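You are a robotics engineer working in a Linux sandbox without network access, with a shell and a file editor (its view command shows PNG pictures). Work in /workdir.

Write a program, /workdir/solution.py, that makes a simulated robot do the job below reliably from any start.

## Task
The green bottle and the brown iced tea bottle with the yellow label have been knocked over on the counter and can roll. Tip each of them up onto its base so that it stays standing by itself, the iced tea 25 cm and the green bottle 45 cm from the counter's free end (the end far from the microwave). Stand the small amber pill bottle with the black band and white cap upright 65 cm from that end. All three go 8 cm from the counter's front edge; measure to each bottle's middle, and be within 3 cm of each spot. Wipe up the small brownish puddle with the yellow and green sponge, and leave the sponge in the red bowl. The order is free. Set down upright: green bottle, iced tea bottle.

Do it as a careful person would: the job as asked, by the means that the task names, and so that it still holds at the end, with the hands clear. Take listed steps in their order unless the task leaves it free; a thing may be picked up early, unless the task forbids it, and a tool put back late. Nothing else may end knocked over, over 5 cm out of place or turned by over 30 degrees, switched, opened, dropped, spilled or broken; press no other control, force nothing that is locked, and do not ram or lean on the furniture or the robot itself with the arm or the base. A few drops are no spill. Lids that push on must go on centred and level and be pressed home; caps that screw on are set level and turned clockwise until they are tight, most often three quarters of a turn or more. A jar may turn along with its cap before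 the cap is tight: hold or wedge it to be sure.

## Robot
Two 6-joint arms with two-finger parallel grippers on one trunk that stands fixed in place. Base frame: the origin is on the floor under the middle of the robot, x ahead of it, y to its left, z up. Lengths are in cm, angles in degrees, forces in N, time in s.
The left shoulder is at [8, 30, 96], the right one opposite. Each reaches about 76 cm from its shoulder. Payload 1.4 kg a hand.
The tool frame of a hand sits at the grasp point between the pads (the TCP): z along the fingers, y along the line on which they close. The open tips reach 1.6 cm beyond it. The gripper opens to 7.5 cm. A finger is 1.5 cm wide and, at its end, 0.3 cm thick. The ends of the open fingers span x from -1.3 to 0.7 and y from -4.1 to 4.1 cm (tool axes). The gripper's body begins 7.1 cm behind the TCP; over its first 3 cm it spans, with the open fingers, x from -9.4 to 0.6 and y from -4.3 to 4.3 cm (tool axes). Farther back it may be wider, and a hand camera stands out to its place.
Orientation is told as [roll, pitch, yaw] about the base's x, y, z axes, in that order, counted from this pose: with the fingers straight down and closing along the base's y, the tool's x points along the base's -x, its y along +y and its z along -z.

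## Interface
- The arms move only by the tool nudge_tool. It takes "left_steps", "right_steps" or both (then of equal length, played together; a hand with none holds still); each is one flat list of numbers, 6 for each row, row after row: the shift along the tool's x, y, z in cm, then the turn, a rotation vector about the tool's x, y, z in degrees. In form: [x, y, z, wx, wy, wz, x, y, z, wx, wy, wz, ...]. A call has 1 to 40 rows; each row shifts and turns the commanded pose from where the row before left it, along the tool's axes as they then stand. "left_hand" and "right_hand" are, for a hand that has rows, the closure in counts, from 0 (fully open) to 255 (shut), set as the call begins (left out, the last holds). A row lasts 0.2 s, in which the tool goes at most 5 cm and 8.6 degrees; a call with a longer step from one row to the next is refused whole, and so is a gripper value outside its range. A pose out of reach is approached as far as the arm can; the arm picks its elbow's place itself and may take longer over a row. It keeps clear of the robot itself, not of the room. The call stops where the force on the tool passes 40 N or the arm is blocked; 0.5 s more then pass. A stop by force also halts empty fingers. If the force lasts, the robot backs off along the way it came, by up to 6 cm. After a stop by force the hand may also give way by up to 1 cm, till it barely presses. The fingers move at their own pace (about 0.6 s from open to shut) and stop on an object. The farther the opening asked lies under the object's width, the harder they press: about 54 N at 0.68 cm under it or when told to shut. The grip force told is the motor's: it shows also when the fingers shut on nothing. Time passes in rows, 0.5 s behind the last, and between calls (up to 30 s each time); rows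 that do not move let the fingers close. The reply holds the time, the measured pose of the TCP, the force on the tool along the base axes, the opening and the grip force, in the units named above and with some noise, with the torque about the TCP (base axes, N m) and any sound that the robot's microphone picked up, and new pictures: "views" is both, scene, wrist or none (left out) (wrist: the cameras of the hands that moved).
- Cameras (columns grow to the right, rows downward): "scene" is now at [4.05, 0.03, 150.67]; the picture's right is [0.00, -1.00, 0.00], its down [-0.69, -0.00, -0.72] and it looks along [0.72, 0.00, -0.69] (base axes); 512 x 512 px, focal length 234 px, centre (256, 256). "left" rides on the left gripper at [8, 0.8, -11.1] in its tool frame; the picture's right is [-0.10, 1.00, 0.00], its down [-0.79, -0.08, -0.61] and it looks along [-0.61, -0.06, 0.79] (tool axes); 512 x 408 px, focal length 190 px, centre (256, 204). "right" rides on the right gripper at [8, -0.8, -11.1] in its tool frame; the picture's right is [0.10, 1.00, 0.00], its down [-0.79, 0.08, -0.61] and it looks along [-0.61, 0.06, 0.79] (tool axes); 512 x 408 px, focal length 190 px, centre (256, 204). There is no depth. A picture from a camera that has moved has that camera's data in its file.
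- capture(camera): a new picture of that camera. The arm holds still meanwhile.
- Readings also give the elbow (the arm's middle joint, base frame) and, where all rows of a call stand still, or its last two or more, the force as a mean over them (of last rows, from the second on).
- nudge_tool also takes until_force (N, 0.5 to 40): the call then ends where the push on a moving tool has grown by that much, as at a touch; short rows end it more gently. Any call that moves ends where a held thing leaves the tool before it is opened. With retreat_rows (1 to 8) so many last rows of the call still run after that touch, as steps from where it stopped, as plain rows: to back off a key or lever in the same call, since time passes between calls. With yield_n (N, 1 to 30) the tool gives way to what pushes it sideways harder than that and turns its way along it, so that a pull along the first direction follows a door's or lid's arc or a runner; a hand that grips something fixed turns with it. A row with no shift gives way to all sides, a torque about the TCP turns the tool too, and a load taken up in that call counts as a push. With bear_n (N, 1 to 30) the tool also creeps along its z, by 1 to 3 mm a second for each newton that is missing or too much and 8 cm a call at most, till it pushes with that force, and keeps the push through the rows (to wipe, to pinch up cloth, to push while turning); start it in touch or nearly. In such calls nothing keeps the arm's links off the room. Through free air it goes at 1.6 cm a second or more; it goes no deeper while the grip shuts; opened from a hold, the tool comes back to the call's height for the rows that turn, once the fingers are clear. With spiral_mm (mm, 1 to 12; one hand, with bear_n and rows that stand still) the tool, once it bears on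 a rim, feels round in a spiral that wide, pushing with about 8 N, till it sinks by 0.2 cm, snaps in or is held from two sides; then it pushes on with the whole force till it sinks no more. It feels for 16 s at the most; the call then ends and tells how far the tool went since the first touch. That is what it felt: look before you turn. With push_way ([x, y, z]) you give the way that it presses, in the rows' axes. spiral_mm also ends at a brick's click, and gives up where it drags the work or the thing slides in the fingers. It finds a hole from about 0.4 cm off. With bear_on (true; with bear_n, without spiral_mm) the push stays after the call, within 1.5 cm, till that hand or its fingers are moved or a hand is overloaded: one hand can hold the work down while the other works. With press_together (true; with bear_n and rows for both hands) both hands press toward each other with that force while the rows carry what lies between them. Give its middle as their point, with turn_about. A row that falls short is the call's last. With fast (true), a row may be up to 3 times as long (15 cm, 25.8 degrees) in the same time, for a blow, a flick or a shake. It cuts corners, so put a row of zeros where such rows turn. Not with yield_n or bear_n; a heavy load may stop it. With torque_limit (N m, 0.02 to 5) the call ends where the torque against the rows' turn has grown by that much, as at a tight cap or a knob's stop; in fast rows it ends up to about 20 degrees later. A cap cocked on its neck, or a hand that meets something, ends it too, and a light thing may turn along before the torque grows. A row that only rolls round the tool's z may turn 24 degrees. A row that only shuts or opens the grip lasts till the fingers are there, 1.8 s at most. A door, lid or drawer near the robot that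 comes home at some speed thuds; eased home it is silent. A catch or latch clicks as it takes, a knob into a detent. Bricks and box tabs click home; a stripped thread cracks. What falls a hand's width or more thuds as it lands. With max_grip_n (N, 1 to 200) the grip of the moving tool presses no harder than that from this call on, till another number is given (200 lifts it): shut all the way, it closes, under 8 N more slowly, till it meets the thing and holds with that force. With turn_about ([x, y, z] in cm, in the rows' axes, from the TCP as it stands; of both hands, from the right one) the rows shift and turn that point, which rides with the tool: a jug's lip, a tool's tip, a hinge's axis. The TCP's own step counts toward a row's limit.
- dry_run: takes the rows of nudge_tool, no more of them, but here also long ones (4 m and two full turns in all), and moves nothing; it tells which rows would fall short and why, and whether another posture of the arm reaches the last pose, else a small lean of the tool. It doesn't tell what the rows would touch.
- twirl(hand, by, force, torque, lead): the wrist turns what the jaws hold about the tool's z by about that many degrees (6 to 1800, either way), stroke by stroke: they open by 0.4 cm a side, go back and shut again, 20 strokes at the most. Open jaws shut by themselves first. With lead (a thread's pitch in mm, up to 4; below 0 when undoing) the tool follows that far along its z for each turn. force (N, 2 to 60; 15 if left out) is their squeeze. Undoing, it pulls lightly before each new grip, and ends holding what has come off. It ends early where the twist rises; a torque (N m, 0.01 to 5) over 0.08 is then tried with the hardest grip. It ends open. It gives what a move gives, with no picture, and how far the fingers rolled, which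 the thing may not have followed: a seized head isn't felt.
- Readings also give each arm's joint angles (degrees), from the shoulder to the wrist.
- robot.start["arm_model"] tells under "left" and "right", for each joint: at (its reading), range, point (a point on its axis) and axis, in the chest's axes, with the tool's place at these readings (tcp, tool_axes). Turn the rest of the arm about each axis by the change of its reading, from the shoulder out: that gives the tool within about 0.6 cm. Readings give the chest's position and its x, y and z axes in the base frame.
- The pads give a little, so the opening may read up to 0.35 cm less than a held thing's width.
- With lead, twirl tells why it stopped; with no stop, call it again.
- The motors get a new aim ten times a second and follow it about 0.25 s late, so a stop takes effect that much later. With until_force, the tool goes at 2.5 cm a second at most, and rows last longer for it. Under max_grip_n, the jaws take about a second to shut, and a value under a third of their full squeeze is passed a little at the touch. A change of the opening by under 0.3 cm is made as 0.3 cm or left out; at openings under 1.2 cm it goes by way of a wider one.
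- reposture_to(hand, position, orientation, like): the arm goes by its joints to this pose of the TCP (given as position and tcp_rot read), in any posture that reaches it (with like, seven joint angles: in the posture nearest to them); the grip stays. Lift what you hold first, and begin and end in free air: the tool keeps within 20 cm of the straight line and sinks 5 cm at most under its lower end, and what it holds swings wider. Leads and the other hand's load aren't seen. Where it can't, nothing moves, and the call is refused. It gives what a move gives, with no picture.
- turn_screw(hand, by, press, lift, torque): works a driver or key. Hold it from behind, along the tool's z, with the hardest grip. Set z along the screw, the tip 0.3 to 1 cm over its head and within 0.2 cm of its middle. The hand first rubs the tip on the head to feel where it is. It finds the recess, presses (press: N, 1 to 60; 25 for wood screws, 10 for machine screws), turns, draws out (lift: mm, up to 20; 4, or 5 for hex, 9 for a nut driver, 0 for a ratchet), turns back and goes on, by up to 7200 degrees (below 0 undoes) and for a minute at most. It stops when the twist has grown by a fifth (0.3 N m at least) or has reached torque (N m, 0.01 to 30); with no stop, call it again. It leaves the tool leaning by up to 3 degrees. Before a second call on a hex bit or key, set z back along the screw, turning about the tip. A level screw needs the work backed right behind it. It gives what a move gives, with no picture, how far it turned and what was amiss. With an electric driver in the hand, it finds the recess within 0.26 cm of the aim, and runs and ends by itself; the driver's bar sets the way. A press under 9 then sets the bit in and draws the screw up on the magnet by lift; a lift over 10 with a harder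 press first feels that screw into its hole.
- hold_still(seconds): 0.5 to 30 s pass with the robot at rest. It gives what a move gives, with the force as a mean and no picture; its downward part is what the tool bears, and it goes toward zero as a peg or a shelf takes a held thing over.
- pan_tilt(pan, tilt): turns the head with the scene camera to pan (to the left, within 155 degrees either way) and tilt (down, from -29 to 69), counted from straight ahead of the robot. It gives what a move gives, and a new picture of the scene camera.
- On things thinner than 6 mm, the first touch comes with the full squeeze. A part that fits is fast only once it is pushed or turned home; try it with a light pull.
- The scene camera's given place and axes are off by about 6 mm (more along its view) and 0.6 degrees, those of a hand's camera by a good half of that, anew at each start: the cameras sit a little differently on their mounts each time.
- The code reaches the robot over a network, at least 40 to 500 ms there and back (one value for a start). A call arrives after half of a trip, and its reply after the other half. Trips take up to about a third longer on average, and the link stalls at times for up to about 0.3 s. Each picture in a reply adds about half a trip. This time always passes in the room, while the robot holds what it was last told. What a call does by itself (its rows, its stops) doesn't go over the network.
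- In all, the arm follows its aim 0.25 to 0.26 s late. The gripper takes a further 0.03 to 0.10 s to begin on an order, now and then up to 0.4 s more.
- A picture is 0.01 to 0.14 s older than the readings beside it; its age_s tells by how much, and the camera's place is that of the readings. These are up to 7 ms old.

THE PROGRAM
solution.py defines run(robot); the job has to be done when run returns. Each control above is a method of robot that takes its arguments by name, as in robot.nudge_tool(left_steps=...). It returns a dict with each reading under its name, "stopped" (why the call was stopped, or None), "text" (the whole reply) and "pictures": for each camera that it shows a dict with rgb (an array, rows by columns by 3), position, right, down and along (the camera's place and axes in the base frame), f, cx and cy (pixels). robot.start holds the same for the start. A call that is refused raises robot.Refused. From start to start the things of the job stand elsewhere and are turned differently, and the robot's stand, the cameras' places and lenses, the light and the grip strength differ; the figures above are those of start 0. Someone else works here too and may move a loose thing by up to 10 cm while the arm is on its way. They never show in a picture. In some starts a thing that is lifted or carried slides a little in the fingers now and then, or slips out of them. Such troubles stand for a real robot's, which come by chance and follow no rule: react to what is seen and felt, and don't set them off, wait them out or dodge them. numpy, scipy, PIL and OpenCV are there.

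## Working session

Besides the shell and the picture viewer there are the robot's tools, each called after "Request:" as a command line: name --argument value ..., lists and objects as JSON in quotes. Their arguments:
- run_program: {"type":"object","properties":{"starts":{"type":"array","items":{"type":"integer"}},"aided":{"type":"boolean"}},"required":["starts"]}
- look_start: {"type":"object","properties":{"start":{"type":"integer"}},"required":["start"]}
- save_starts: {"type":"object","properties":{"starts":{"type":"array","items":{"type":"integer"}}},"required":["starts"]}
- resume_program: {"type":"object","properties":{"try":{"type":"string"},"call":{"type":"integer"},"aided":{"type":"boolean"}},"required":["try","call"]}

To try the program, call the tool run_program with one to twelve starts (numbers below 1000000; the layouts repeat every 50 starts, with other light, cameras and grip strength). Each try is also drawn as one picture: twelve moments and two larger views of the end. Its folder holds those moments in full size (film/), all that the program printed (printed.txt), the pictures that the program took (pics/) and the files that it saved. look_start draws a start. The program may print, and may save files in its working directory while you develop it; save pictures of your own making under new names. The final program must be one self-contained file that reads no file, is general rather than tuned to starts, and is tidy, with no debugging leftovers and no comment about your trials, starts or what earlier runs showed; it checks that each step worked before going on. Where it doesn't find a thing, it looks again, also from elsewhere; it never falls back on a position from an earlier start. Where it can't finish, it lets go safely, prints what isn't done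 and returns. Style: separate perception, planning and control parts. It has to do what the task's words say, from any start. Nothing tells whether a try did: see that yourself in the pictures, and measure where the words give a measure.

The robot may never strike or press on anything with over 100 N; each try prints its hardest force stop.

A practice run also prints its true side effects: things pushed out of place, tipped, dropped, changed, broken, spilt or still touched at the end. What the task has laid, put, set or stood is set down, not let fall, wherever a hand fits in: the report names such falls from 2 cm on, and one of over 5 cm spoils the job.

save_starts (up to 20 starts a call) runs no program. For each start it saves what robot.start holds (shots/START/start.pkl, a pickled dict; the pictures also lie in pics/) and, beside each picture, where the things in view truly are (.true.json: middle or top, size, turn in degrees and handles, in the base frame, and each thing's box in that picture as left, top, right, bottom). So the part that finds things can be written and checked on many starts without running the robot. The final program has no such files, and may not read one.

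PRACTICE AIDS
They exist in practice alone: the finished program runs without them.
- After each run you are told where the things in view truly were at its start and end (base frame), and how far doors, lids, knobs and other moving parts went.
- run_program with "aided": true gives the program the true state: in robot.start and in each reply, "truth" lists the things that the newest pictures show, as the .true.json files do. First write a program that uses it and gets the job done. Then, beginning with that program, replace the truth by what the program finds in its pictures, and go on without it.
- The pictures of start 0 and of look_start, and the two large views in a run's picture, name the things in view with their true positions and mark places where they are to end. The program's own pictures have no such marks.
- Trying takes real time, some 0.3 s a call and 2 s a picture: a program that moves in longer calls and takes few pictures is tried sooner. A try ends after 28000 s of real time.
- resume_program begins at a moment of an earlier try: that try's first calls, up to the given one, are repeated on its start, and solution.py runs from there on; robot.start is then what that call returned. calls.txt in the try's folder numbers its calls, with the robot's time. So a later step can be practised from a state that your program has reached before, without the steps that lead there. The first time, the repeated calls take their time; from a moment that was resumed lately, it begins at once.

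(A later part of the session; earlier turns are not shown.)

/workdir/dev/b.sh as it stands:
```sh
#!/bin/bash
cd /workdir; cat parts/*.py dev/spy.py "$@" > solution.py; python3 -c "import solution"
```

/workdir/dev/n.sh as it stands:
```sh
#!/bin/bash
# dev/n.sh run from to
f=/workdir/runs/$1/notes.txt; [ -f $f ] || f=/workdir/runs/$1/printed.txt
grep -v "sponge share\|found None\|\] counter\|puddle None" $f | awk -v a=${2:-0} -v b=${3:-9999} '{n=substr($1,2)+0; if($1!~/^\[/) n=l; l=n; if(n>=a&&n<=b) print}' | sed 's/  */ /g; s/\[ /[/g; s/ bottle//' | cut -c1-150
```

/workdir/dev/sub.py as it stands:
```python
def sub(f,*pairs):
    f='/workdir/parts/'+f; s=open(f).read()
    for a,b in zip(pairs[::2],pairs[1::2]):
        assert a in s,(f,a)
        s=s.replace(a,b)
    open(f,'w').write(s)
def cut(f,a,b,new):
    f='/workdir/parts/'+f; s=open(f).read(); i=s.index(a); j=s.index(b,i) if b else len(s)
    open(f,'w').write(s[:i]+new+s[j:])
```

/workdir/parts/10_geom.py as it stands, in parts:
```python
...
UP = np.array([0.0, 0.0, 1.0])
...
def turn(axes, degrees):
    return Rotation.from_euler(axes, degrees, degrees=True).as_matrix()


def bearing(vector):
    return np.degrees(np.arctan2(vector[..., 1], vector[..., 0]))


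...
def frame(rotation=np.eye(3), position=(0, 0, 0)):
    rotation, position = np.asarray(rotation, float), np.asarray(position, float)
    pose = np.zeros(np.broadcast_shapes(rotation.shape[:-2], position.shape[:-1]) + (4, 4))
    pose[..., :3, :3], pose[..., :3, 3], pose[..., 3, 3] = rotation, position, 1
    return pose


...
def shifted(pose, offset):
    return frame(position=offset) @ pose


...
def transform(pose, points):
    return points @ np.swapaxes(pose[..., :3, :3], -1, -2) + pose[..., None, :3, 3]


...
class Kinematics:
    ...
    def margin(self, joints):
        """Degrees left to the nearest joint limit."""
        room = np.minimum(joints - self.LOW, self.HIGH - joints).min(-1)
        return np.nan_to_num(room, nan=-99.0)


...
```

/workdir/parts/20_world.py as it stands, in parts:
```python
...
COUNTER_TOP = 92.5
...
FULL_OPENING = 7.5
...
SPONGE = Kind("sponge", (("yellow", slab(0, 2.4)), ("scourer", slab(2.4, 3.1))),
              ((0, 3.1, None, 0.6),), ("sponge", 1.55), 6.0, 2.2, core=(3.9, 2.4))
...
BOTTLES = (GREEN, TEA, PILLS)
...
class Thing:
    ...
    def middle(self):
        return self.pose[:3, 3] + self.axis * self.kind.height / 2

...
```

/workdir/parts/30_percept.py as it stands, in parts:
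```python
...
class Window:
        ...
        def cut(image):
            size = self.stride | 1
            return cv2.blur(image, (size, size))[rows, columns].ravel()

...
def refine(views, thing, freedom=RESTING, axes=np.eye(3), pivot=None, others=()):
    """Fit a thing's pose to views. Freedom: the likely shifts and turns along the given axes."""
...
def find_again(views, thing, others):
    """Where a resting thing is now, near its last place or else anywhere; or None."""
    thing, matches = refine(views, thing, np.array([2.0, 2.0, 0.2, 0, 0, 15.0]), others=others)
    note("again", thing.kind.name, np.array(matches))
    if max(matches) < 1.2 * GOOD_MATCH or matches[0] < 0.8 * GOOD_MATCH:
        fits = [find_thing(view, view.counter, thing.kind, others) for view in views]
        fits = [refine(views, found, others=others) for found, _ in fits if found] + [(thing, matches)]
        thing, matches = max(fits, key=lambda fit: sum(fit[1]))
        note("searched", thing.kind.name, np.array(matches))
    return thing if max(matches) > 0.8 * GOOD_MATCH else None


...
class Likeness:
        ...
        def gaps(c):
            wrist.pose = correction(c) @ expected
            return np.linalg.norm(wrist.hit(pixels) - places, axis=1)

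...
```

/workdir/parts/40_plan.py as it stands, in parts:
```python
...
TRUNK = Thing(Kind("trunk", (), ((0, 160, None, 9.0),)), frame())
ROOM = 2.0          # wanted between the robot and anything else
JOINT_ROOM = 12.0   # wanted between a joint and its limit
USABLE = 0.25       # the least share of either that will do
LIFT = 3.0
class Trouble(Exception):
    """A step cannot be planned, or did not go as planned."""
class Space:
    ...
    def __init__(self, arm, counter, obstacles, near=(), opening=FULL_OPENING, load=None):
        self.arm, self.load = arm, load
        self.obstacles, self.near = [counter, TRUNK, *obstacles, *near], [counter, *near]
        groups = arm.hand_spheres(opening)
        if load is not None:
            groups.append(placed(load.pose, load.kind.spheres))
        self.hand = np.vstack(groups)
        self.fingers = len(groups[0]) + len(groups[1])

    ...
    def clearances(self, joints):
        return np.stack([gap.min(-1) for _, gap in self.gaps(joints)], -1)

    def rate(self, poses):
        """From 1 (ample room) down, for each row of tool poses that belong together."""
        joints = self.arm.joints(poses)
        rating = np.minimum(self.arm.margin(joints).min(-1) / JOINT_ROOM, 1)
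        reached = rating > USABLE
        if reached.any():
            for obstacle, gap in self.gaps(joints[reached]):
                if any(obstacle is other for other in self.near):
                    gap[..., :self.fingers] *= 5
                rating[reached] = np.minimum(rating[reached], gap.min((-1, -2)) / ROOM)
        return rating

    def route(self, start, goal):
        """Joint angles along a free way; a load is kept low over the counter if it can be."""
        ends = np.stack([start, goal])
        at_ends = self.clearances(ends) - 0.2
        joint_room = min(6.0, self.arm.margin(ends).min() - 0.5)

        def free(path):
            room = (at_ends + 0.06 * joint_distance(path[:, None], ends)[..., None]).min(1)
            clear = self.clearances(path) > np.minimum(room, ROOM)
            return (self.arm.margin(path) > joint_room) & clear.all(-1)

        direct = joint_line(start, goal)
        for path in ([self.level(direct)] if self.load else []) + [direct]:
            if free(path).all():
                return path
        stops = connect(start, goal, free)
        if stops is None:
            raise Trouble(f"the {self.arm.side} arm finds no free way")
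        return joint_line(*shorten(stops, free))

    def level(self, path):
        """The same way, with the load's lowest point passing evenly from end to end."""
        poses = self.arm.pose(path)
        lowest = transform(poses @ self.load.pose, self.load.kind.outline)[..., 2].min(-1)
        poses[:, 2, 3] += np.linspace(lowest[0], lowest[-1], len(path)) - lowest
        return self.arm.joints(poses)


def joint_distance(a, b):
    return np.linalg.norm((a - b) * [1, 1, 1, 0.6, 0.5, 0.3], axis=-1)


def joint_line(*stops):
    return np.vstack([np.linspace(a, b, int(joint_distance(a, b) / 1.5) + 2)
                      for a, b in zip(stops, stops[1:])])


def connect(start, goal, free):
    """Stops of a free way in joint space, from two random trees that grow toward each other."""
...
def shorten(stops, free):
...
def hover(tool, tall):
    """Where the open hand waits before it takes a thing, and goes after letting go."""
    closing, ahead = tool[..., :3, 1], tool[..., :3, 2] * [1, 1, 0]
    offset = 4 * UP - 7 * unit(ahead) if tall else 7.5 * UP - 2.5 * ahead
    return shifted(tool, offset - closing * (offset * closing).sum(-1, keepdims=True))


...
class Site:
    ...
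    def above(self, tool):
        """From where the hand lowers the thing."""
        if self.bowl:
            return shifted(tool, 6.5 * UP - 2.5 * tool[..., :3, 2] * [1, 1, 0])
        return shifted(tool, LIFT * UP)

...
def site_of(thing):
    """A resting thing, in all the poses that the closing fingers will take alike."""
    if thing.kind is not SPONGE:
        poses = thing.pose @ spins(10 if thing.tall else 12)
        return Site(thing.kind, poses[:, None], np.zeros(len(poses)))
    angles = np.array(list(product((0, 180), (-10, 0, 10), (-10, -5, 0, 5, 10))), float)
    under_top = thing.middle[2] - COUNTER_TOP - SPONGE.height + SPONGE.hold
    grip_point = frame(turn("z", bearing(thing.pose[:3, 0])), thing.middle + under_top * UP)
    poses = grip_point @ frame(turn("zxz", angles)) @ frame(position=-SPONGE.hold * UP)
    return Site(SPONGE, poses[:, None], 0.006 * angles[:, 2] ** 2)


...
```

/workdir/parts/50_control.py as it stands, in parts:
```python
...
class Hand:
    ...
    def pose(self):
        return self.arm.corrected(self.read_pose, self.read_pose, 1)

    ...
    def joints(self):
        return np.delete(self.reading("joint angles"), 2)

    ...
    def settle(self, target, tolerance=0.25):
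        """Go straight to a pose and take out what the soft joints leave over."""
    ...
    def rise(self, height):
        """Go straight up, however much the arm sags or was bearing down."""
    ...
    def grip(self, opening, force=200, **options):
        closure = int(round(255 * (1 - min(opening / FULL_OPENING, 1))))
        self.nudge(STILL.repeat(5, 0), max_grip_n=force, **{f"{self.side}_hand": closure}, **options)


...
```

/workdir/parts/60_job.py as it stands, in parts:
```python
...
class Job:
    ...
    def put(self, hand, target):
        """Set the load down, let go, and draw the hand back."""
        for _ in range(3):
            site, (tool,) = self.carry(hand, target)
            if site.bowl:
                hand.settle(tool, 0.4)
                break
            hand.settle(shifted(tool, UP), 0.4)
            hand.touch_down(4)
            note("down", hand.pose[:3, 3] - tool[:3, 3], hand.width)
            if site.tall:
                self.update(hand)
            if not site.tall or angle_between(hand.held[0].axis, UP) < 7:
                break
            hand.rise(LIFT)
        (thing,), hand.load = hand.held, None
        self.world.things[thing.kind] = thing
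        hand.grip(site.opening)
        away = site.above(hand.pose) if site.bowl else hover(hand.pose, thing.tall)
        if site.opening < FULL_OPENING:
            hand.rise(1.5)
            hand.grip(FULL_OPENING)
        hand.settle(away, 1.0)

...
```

```bash
cd /workdir/dev; export OMP_NUM_THREADS=1; python3 - <<'E'
from sub import *
sub('40_plan.py',
'''    under_top = thing.middle[2] - COUNTER_TOP - SPONGE.height + SPONGE.hold
    grip_point = frame(turn("z", bearing(thing.pose[:3, 0])), thing.middle + under_top * UP)
''','''    height = transform(thing.pose, SPONGE.outline)[:, 2].max() - SPONGE.height + SPONGE.hold
    grip_point = frame(turn("z", bearing(thing.pose[:3, 0])), [*thing.middle[:2], height])
''',
'''ROOM = 2.0          # wanted between the robot and anything else
''','''ROOM = 2.0          # wanted between the robot and anything else
AMPLE_ROOM = 4.5    # between it and loose things, where that can be had
''',
'''        self.obstacles, self.near = [counter, TRUNK, *obstacles, *near], [counter, *near]
''','''        self.obstacles, self.near = [counter, TRUNK, *near, *obstacles], [counter, *near]
        self.loose = np.arange(len(self.obstacles)) >= 2 + len(near)
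''',
'''            for obstacle, gap in self.gaps(joints[reached]):
                if any(obstacle is other for other in self.near):
                    gap[..., :self.fingers] *= 5
                rating[reached] = np.minimum(rating[reached], gap.min((-1, -2)) / ROOM)
''','''            for (obstacle, gap), loose in zip(self.gaps(joints[reached]), self.loose):
                if any(obstacle is other for other in self.near):
                    gap[..., :self.fingers] *= 5
                room = gap.min((-1, -2))
                share = np.interp(room, (0, ROOM, AMPLE_ROOM), (0, 0.7 if loose else 1, 1))
                rating[reached] = np.minimum(rating[reached], share)
''')
cut('40_plan.py','    def route(self, start, goal):','    def level(self, path):','''    def route(self, start, goal):
        """Joint angles along a free way that passes loose things widely if it can."""
        for room in (AMPLE_ROOM, ROOM):
            path = self.way(start, goal, np.where(self.loose, room, ROOM))
            if path is not None:
                return path
        raise Trouble(f"the {self.arm.side} arm finds no free way")

    def way(self, start, goal, wanted):
        """A way with the wanted clearances, or None; a load is kept low if it can be."""
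        ends = np.stack([start, goal])
        at_ends = self.clearances(ends) - 0.2
        joint_room = min(6.0, self.arm.margin(ends).min() - 0.5)

        def free(path):
            room = (at_ends + 0.06 * joint_distance(path[:, None], ends)[..., None]).min(1)
            clear = self.clearances(path) > np.minimum(room, wanted)
            return (self.arm.margin(path) > joint_room) & clear.all(-1)

        direct = joint_line(start, goal)
        for path in ([self.level(direct)] if self.load else []) + [direct]:
            if free(path).all():
                return path
        stops = connect(start, goal, free)
        return stops and joint_line(*shorten(stops, free))

''')
sub('30_percept.py','''    thing, matches = refine(views, thing, np.array([2.0, 2.0, 0.2, 0, 0, 15.0]), others=others)
''','''    freedom = np.array([2.0, 2.0, 0.2 if thing.kind in BOTTLES else 0.0, 0.0, 0.0, 15.0])
    thing, matches = refine(views, thing, freedom, others=others)
''')
sub('60_job.py','''        away = site.above(hand.pose) if site.bowl else hover(hand.pose, thing.tall)
        if site.opening < FULL_OPENING:
            hand.rise(1.5)
            hand.grip(FULL_OPENING)
''','''        away = site.above(hand.pose) if site.bowl else hover(hand.pose, thing.tall)
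        if site.opening < FULL_OPENING:
            hand.settle(shifted(hand.pose, 0.3 * (away - hand.pose)[:3, 3]), 0.7)
            hand.grip(FULL_OPENING)
''')
E
(python3 t_plan.py 0 2 > /tmp/plan_a1.txt & python3 t_plan.py 1 2 > /tmp/plan_b1.txt; wait); cat /tmp/plan_a1.txt /tmp/plan_b1.txt | sort -n | sed 's/ direct [^ ]*//; s/ [0-9.]*s//g' | cut -c1-200 | awk 'NR%1==0' | grep -n "NONE\|no stop\|l -\|r -\| 0\.[0-9]* th" | cut -c1-200 | head -40
```

```text
1: 0 [ 33 -50] | r 1.91 th 45 | r 1.77 th 25 | l 1.90 th 60 | wipe l 1.98 th 40top 0.99 [ 11. 105.] | bowl r71 l 0.91 th 55 rel 0.20 h 6.2hort 0.0 pitch 8 th 63
2: 1 [ 33 -50] | r 1.91 th 45 | r 1.77 th 25 | l 1.90 th 60 | wipe l 1.98 th 40top 0.99 [ 8. 95.] | bowl r72 l 0.62 th 60 rel -0.08 h 7.0hort 0.0 pitch 8 th 68
4: 3 [ 33 -40] | l 1.96 th 40 | r 1.86 th 25 | l 1.90 th 60 | wipe l 1.95 th 45top 0.99 [  8. 100.] | bowl r74 l 0.50 th 60 rel -0.20 h 7.0hort 0.8 pitch 8 th 68
5: 4 [ 28 -65] | r 1.99 th 35 | r 1.58 th 25 | l 1.90 th 60 | wipe l 1.47 th 45top 0.98 [11. 80.] | bowl r72 l 0.66 th 65 rel 0.13 h 6.2hort 0.8 pitch 0 th 65
6: 5 [ 33 -50] | r 1.91 th 45 | r 1.77 th 25 | l 1.90 th 60 | wipe l 1.70 th 45top 0.98 [ 8. 90.] | bowl r75 l 0.02 th 45 rel -0.75 h 8.0hort 1.6 pitch 24 th 69
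7: 6 [ 33 -40] | l 1.96 th 40 | r 1.86 th 25 | l 1.90 th 60 | wipe l 1.85 th 45top 0.98 [11. 80.] | bowl r71 l 0.81 th 65 rel 0.22 h 5.5hort 0.0 pitch 0 th 65
15:14 [ 33 -50] | r 1.91 th 45 | r 1.77 th 25 | l 1.90 th 60 | wipe l 1.98 th 40top 0.98 [ 8. 95.] | bowl r73 l 0.62 th 60 rel -0.08 h 7.0hort 0.0 pitch 8 th 68
17:16 [ 28 -45] | l 1.88 th 40 | r 1.69 th 25 | l 1.90 th 60 | wipe l 2.00 th 35top 0.98 [ 11. 100.] | bowl r71 l 0.91 th 55 rel 0.20 h 6.2hort 0.0 pitch 8 th 63
18:17 [ 33 -60] | r 1.99 th 35 | r 1.87 th 25 | l 1.90 th 60 | wipe l 1.98 th 40top 0.99 [ 8. 80.] | bowl r74 l 0.37 th 60 rel -0.33 h 7.0hort 0.8 pitch 8 th 68
19:18 [ 33 -55] | r 1.99 th 35 | r 1.75 th 25 | l 1.90 th 60 | wipe l 1.98 th 40top 0.98 [ 8. 90.] | bowl r73 l 0.50 th 60 rel -0.20 h 7.0hort 0.8 pitch 8 th 68
20:19 [ 33 -50] | r 1.91 th 45 | r 1.77 th 25 | l 1.90 th 60 | wipe l 1.63 th 45top 0.99 [  8. 100.] | bowl r73 l 0.62 th 60 rel -0.08 h 7.0hort 0.0 pitch 8 th 68
22:21 [ 28 -45] | l 1.88 th 40 | r 1.69 th 25 | l 1.90 th 60 | wipe l 0.58 th 45top 0.97 [ 8. 85.] | bowl r65 l 1.70 th 50 rel 0.77 h 4.3hort 0.0 pitch 8 th 58
23:22 [ 33 -50] | r 1.91 th 45 | r 1.77 th 25 | l 1.90 th 60 | wipe l 1.98 th 40top 0.99 [ 8. 95.] | bowl r74 l 0.25 th 60 rel -0.44 h 6.2hort 0.8 pitch 8 th 68
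26:25 [ 33 -50] | r 1.91 th 45 | r 1.77 th 25 | l 1.90 th 60 | wipe l 1.98 th 40top 0.98 [ 11. 100.] | bowl r71 l 0.97 th 55 rel 0.20 h 5.5hort 0.0 pitch 8 th 63
31:30 [ 28 -45] | l 1.88 th 40 | r 1.69 th 25 | l 1.90 th 60 | wipe l 1.57 th 40top 0.97 [11. 80.] | bowl r71 l 0.91 th 55 rel 0.20 h 6.2hort 0.0 pitch 8 th 63
32:31 [ 33 -55] | r 1.99 th 35 | r 1.75 th 25 | l 1.90 th 60 | wipe l 1.98 th 40top 0.99 [ 8. 80.] | bowl r71 l 0.83 th 65 rel 0.24 h 5.5hort 0.0 pitch 0 th 65
33:32 [ 28 -65] | r 1.99 th 35 | r 1.58 th 25 | l 1.90 th 60 | wipe l 1.00 th 35top 0.99 [ 8. 85.] | bowl r73 l 0.50 th 60 rel -0.20 h 7.0hort 0.8 pitch 8 th 68
34:33 [ 33 -50] | r 1.91 th 45 | r 1.77 th 25 | l 1.90 th 60 | wipe l 1.98 th 40top 0.97 [11. 80.] | bowl r72 l 0.79 th 65 rel 0.26 h 5.5hort 0.0 pitch 0 th 65
35:34 [ 33 -60] | r 1.99 th 35 | r 1.87 th 25 | l 1.90 th 60 | wipe NONE
36:35 [ 33 -55] | r 1.99 th 35 | r 1.75 th 25 | l 1.90 th 60 | wipe l 1.98 th 40top 0.99 [ 8. 90.] | bowl r74 l 0.29 th 60 rel -0.40 h 7.0hort 0.8 pitch 8 th 68
37:36 [ 33 -40] | l 1.96 th 40 | r 1.86 th 25 | l 1.90 th 60 | wipe l 1.80 th 45top 0.99 [ 11. 100.] | bowl r71 l 0.91 th 55 rel 0.20 h 6.2hort 0.0 pitch 8 th 63
38:37 [ 33 -70] | r 1.99 th 35 | r 1.87 th 25 | l 1.90 th 60 | wipe l 1.97 th 40top 0.97 [11. 80.] | bowl r77 r -0.31 th 65 rel -0.84 h 8.0hort 2.4 pitch 8 th 73
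39:38 [ 33 -50] | r 1.91 th 45 | r 1.77 th 25 | l 1.90 th 60 | wipe l 1.81 th 40top 0.99 [ 8. 90.] | bowl r73 l 0.50 th 60 rel -0.20 h 7.0hort 0.8 pitch 8 th 68
40:39 [ 33 -50] | r 1.91 th 45 | r 1.77 th 25 | l 1.90 th 60 | wipe l 1.98 th 40top 0.99 [ 8. 90.] | bowl r75 l -0.03 th 70 rel -0.31 h 6.2hort 0.8 pitch 0 th 70
41:40 [ 33 -50] | r 1.91 th 45 | r 1.77 th 25 | l 1.90 th 60 | wipe l 1.98 th 40top 0.99 [11. 80.] | bowl r74 l 0.26 th 60 rel -0.43 h 7.0hort 0.8 pitch 8 th 68
42:41 [ 33 -70] | r 1.99 th 35 | r 1.87 th 25 | l 1.90 th 60 | wipe l 0.59 th 45top 0.97 [ 8. 90.] | bowl r75 r 0.18 th 60 rel -0.52 h 6.2hort 0.8 pitch 8 th 68
43:42 [ 33 -55] | r 1.99 th 35 | r 1.75 th 25 | l 1.90 th 60 | wipe l 1.98 th 40top 1.00 [  8. 100.] | bowl r76 l -0.14 th 65 rel -0.73 h 8.0hort 2.4 pitch 8 th 73
44:43 [ 33 -50] | r 1.91 th 45 | r 1.77 th 25 | l 1.90 th 60 | wipe l 1.98 th 40top 0.97 [ 11. 100.] | bowl r71 l 0.91 th 55 rel 0.20 h 6.2hort 0.0 pitch 8 th 63
46:45 [ 33 -50] | r 1.91 th 45 | r 1.77 th 25 | l 1.90 th 60 | wipe l 0.70 th 50top 0.99 [ 8. 80.] | bowl r64 l 1.70 th 50 rel 0.77 h 4.3hort 0.0 pitch 8 th 58
48:47 [ 33 -70] | r 1.99 th 35 | r 1.87 th 25 | l 1.90 th 60 | wipe l 1.98 th 40top 0.98 [ 11. 100.] | bowl r72 l 0.79 th 65 rel 0.26 h 5.5hort 0.0 pitch 0 th 65
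50:49 [ 33 -70] | r 1.99 th 35 | r 1.87 th 25 | l 1.90 th 60 | wipe l 1.79 th 40top 0.99 [11. 80.] | bowl r76 r -0.22 th 65 rel -0.75 h 7.0hort 0.8 pitch 8 th 73
```

```bash
cd /workdir; dev/b.sh; sed -n 88,96p runs/013_start165/calls.txt | cut -c1-160
```

```text
88 261.0 s nudge_tool
89 262.2 s nudge_tool
90 267.5 s nudge_tool
91 270.1 s nudge_tool
92 273.0 s nudge_tool
93 278.8 s nudge_tool
94 280.2 s pan_tilt
95 286.0 s pan_tilt
96 288.0 s pan_tilt
```

Request:
resume_program --try "013_start165" --call 93 --aided true

```text
start 165: the program ran to its end; ended at 577 s after 105 calls; force stops 0; side effects: none; picture: runs/015_start165/film.png
truly, at the start (base frame, cm): pill bottle middle [57.5, 25.0, 98.6], turned 0.0 degrees; counter top top [68.5, 17.0, 92.5], turned 0.0 degrees; green bottle middle [54.7, -3.4, 95.2], turned -88.0 degrees; iced tea bottle middle [44.2, -22.1, 95.8], turned -87.0 degrees; sponge middle [40.3, 47.3, 94.1]; red bowl middle [72.2, 23.9, 95.5], turned 41.0 degrees; pill bottle cap middle [57.5, 25.0, 104.4], turned 0.0 degrees; lid middle [34.5, -22.6, 95.8], turned -87.0 degrees; second counter drawer middle [55.3, 43.0, 77.3], slid to 0.0 (shut 0.0, open 40.0); green bottle cap middle [47.6, -3.4, 95.2], turned -88.0 degrees
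truly, at the end (base frame, cm): pill bottle middle [41.0, 15.0, 98.6], turned 8.0 degrees; counter top top [68.5, 17.0, 92.5], turned 0.0 degrees; green bottle middle [41.1, -4.8, 99.9], turned -90.0 degrees; iced tea bottle middle [41.4, -25.7, 102.6], turned -145.0 degrees; sponge middle [81.2, 21.0, 96.3]; red bowl middle [81.2, 21.0, 95.5], turned 41.0 degrees
truly, parts that move: second counter drawer slides from 0 (shut) to 400 (open) mm: 0 at the start, 0 to 0 on the way, 0 at the end; top counter drawer slides from 0 (shut) to 400 (open) mm: 0 at the start, 0 to 0 on the way, 0 at the end
The job is done.
```

```bash
cd /workdir; dev/n.sh 015_start165 | grep -v "found\|look" | head -70
```

```text
[2] mount [0.3 0.14 -0.08]
[5] mount [0.17 -0.25 0.02]
[8] puddle [58.44 24.93 89.47 0. ]
[10] again sponge [0.9 0.85]
[10] moved sponge [-0.05 -0.16 0. ] 0.35
[10] aim 1.79 [40.54 45.05 97.6 ] [0.57 -0.42 -0.71]
[14] again sponge [0.86 0.83]
[14] moved sponge [-0.04 0.05 0. ] 1.05
[14] aim 1.83 [40.52 45.13 97.6 ] [0.57 -0.41 -0.71]
[21] puddle [57.89 24.93 89.5 0. ]
[21] grasp sponge left 1.98 [40.69 51.53 94.7 ] [0.62 -0.16 -0.77]
[23] again sponge [0.93 0.84]
[23] moved sponge [-0.02 -0.2 0. ] 0.00
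[23] aim 1.98 [40.67 51.32 94.7 ] [0.62 -0.16 -0.77]
[27] again sponge [0.89 0.79]
[27] moved sponge [-0.01 0.02 0. ] 0.00
[27] aim 1.98 [40.66 51.35 94.7 ] [0.62 -0.16 -0.77]
[29] gripped 3.96 [0.2 0.03 -0.03]
[32] in hand 1195 [0.18 0.36 0.3 -1.05 0. ] 0.06 0.72
[32] carry 0.80 [53.76 36.06 95.06] [0.61 0.14 -0.78]
[34] in hand 1195 [0.06 0.06 0.3 1.05 -0.3 ] 0.69 0.70
[34] carry 0.80 [53.76 36.06 95.06] [0.61 0.14 -0.78]
[40] down [0.5 0.11 -0.11] 3.84
[41] wiped [0.6 0.19 -0.29] 3.84 10.04 [5.0, 1.4, 4.0]
[48] down [0.46 0.14 -0.24] 3.76
[49] wiped [0.34 0.18 -0.26] 3.76 10.23 [5.2, 1.1, 3.6]
[56] down [0.39 0.03 -0.24] 3.76
[57] wiped [0.35 0.05 -0.28] 3.76 10.23 [7.8, 1.1, 3.4]
[64] down [0.71 0.22 -0.36] 3.76
[65] wiped [0.35 0.11 -0.22] 3.76 8.55 [6.4, 1.5, 3.7]
[67] carry 0.95 [40.02 39.88 95.06] [0.59 0.22 -0.78]
[69] in hand 1195 [0. 0. 0. 0. 0.] 0.69 0.69
[69] carry 0.95 [40.02 39.88 95.06] [0.59 0.22 -0.78]
[75] down [0.89 0.28 -0.6 ] 3.76
[80] grasp sponge left 0.25 [38.44 39.49 94.7 ] [0.82 0.28 -0.5 ]
[82] again sponge [0.67 0.61]
[82] moved sponge [-0.02 0.02 0. ] 0.00
[82] aim 0.25 [38.45 39.4 94.7 ] [0.81 0.31 -0.5 ]
[84] again sponge [0.63 0.87]
[84] moved sponge [-0.11 -0.08 0. ] 0.00
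[84] aim 0.25 [38.34 39.33 94.7 ] [0.81 0.31 -0.5 ]
[88] gripped 3.48 [0.02 -0.02 0.01]
[91] in hand 1188 [0.3 0.54 -1.5 -1.05 0.9 ] 0.22 0.47
[91] carry -0.74 [76.39 19.9 100.74] [0.96 0.12 -0.26]
[93] in hand 1188 [-0.06 0.12 -0.3 0. 0.3 ] 0.44 0.44
[93] again red bowl [0.89 0.77]
[93] moved red bowl [1.07 0.26 0. ] 0.00
[93] carry -0.86 [76.67 20.24 100.74] [0.96 0.12 -0.26]
[105] ### The job is done.
```

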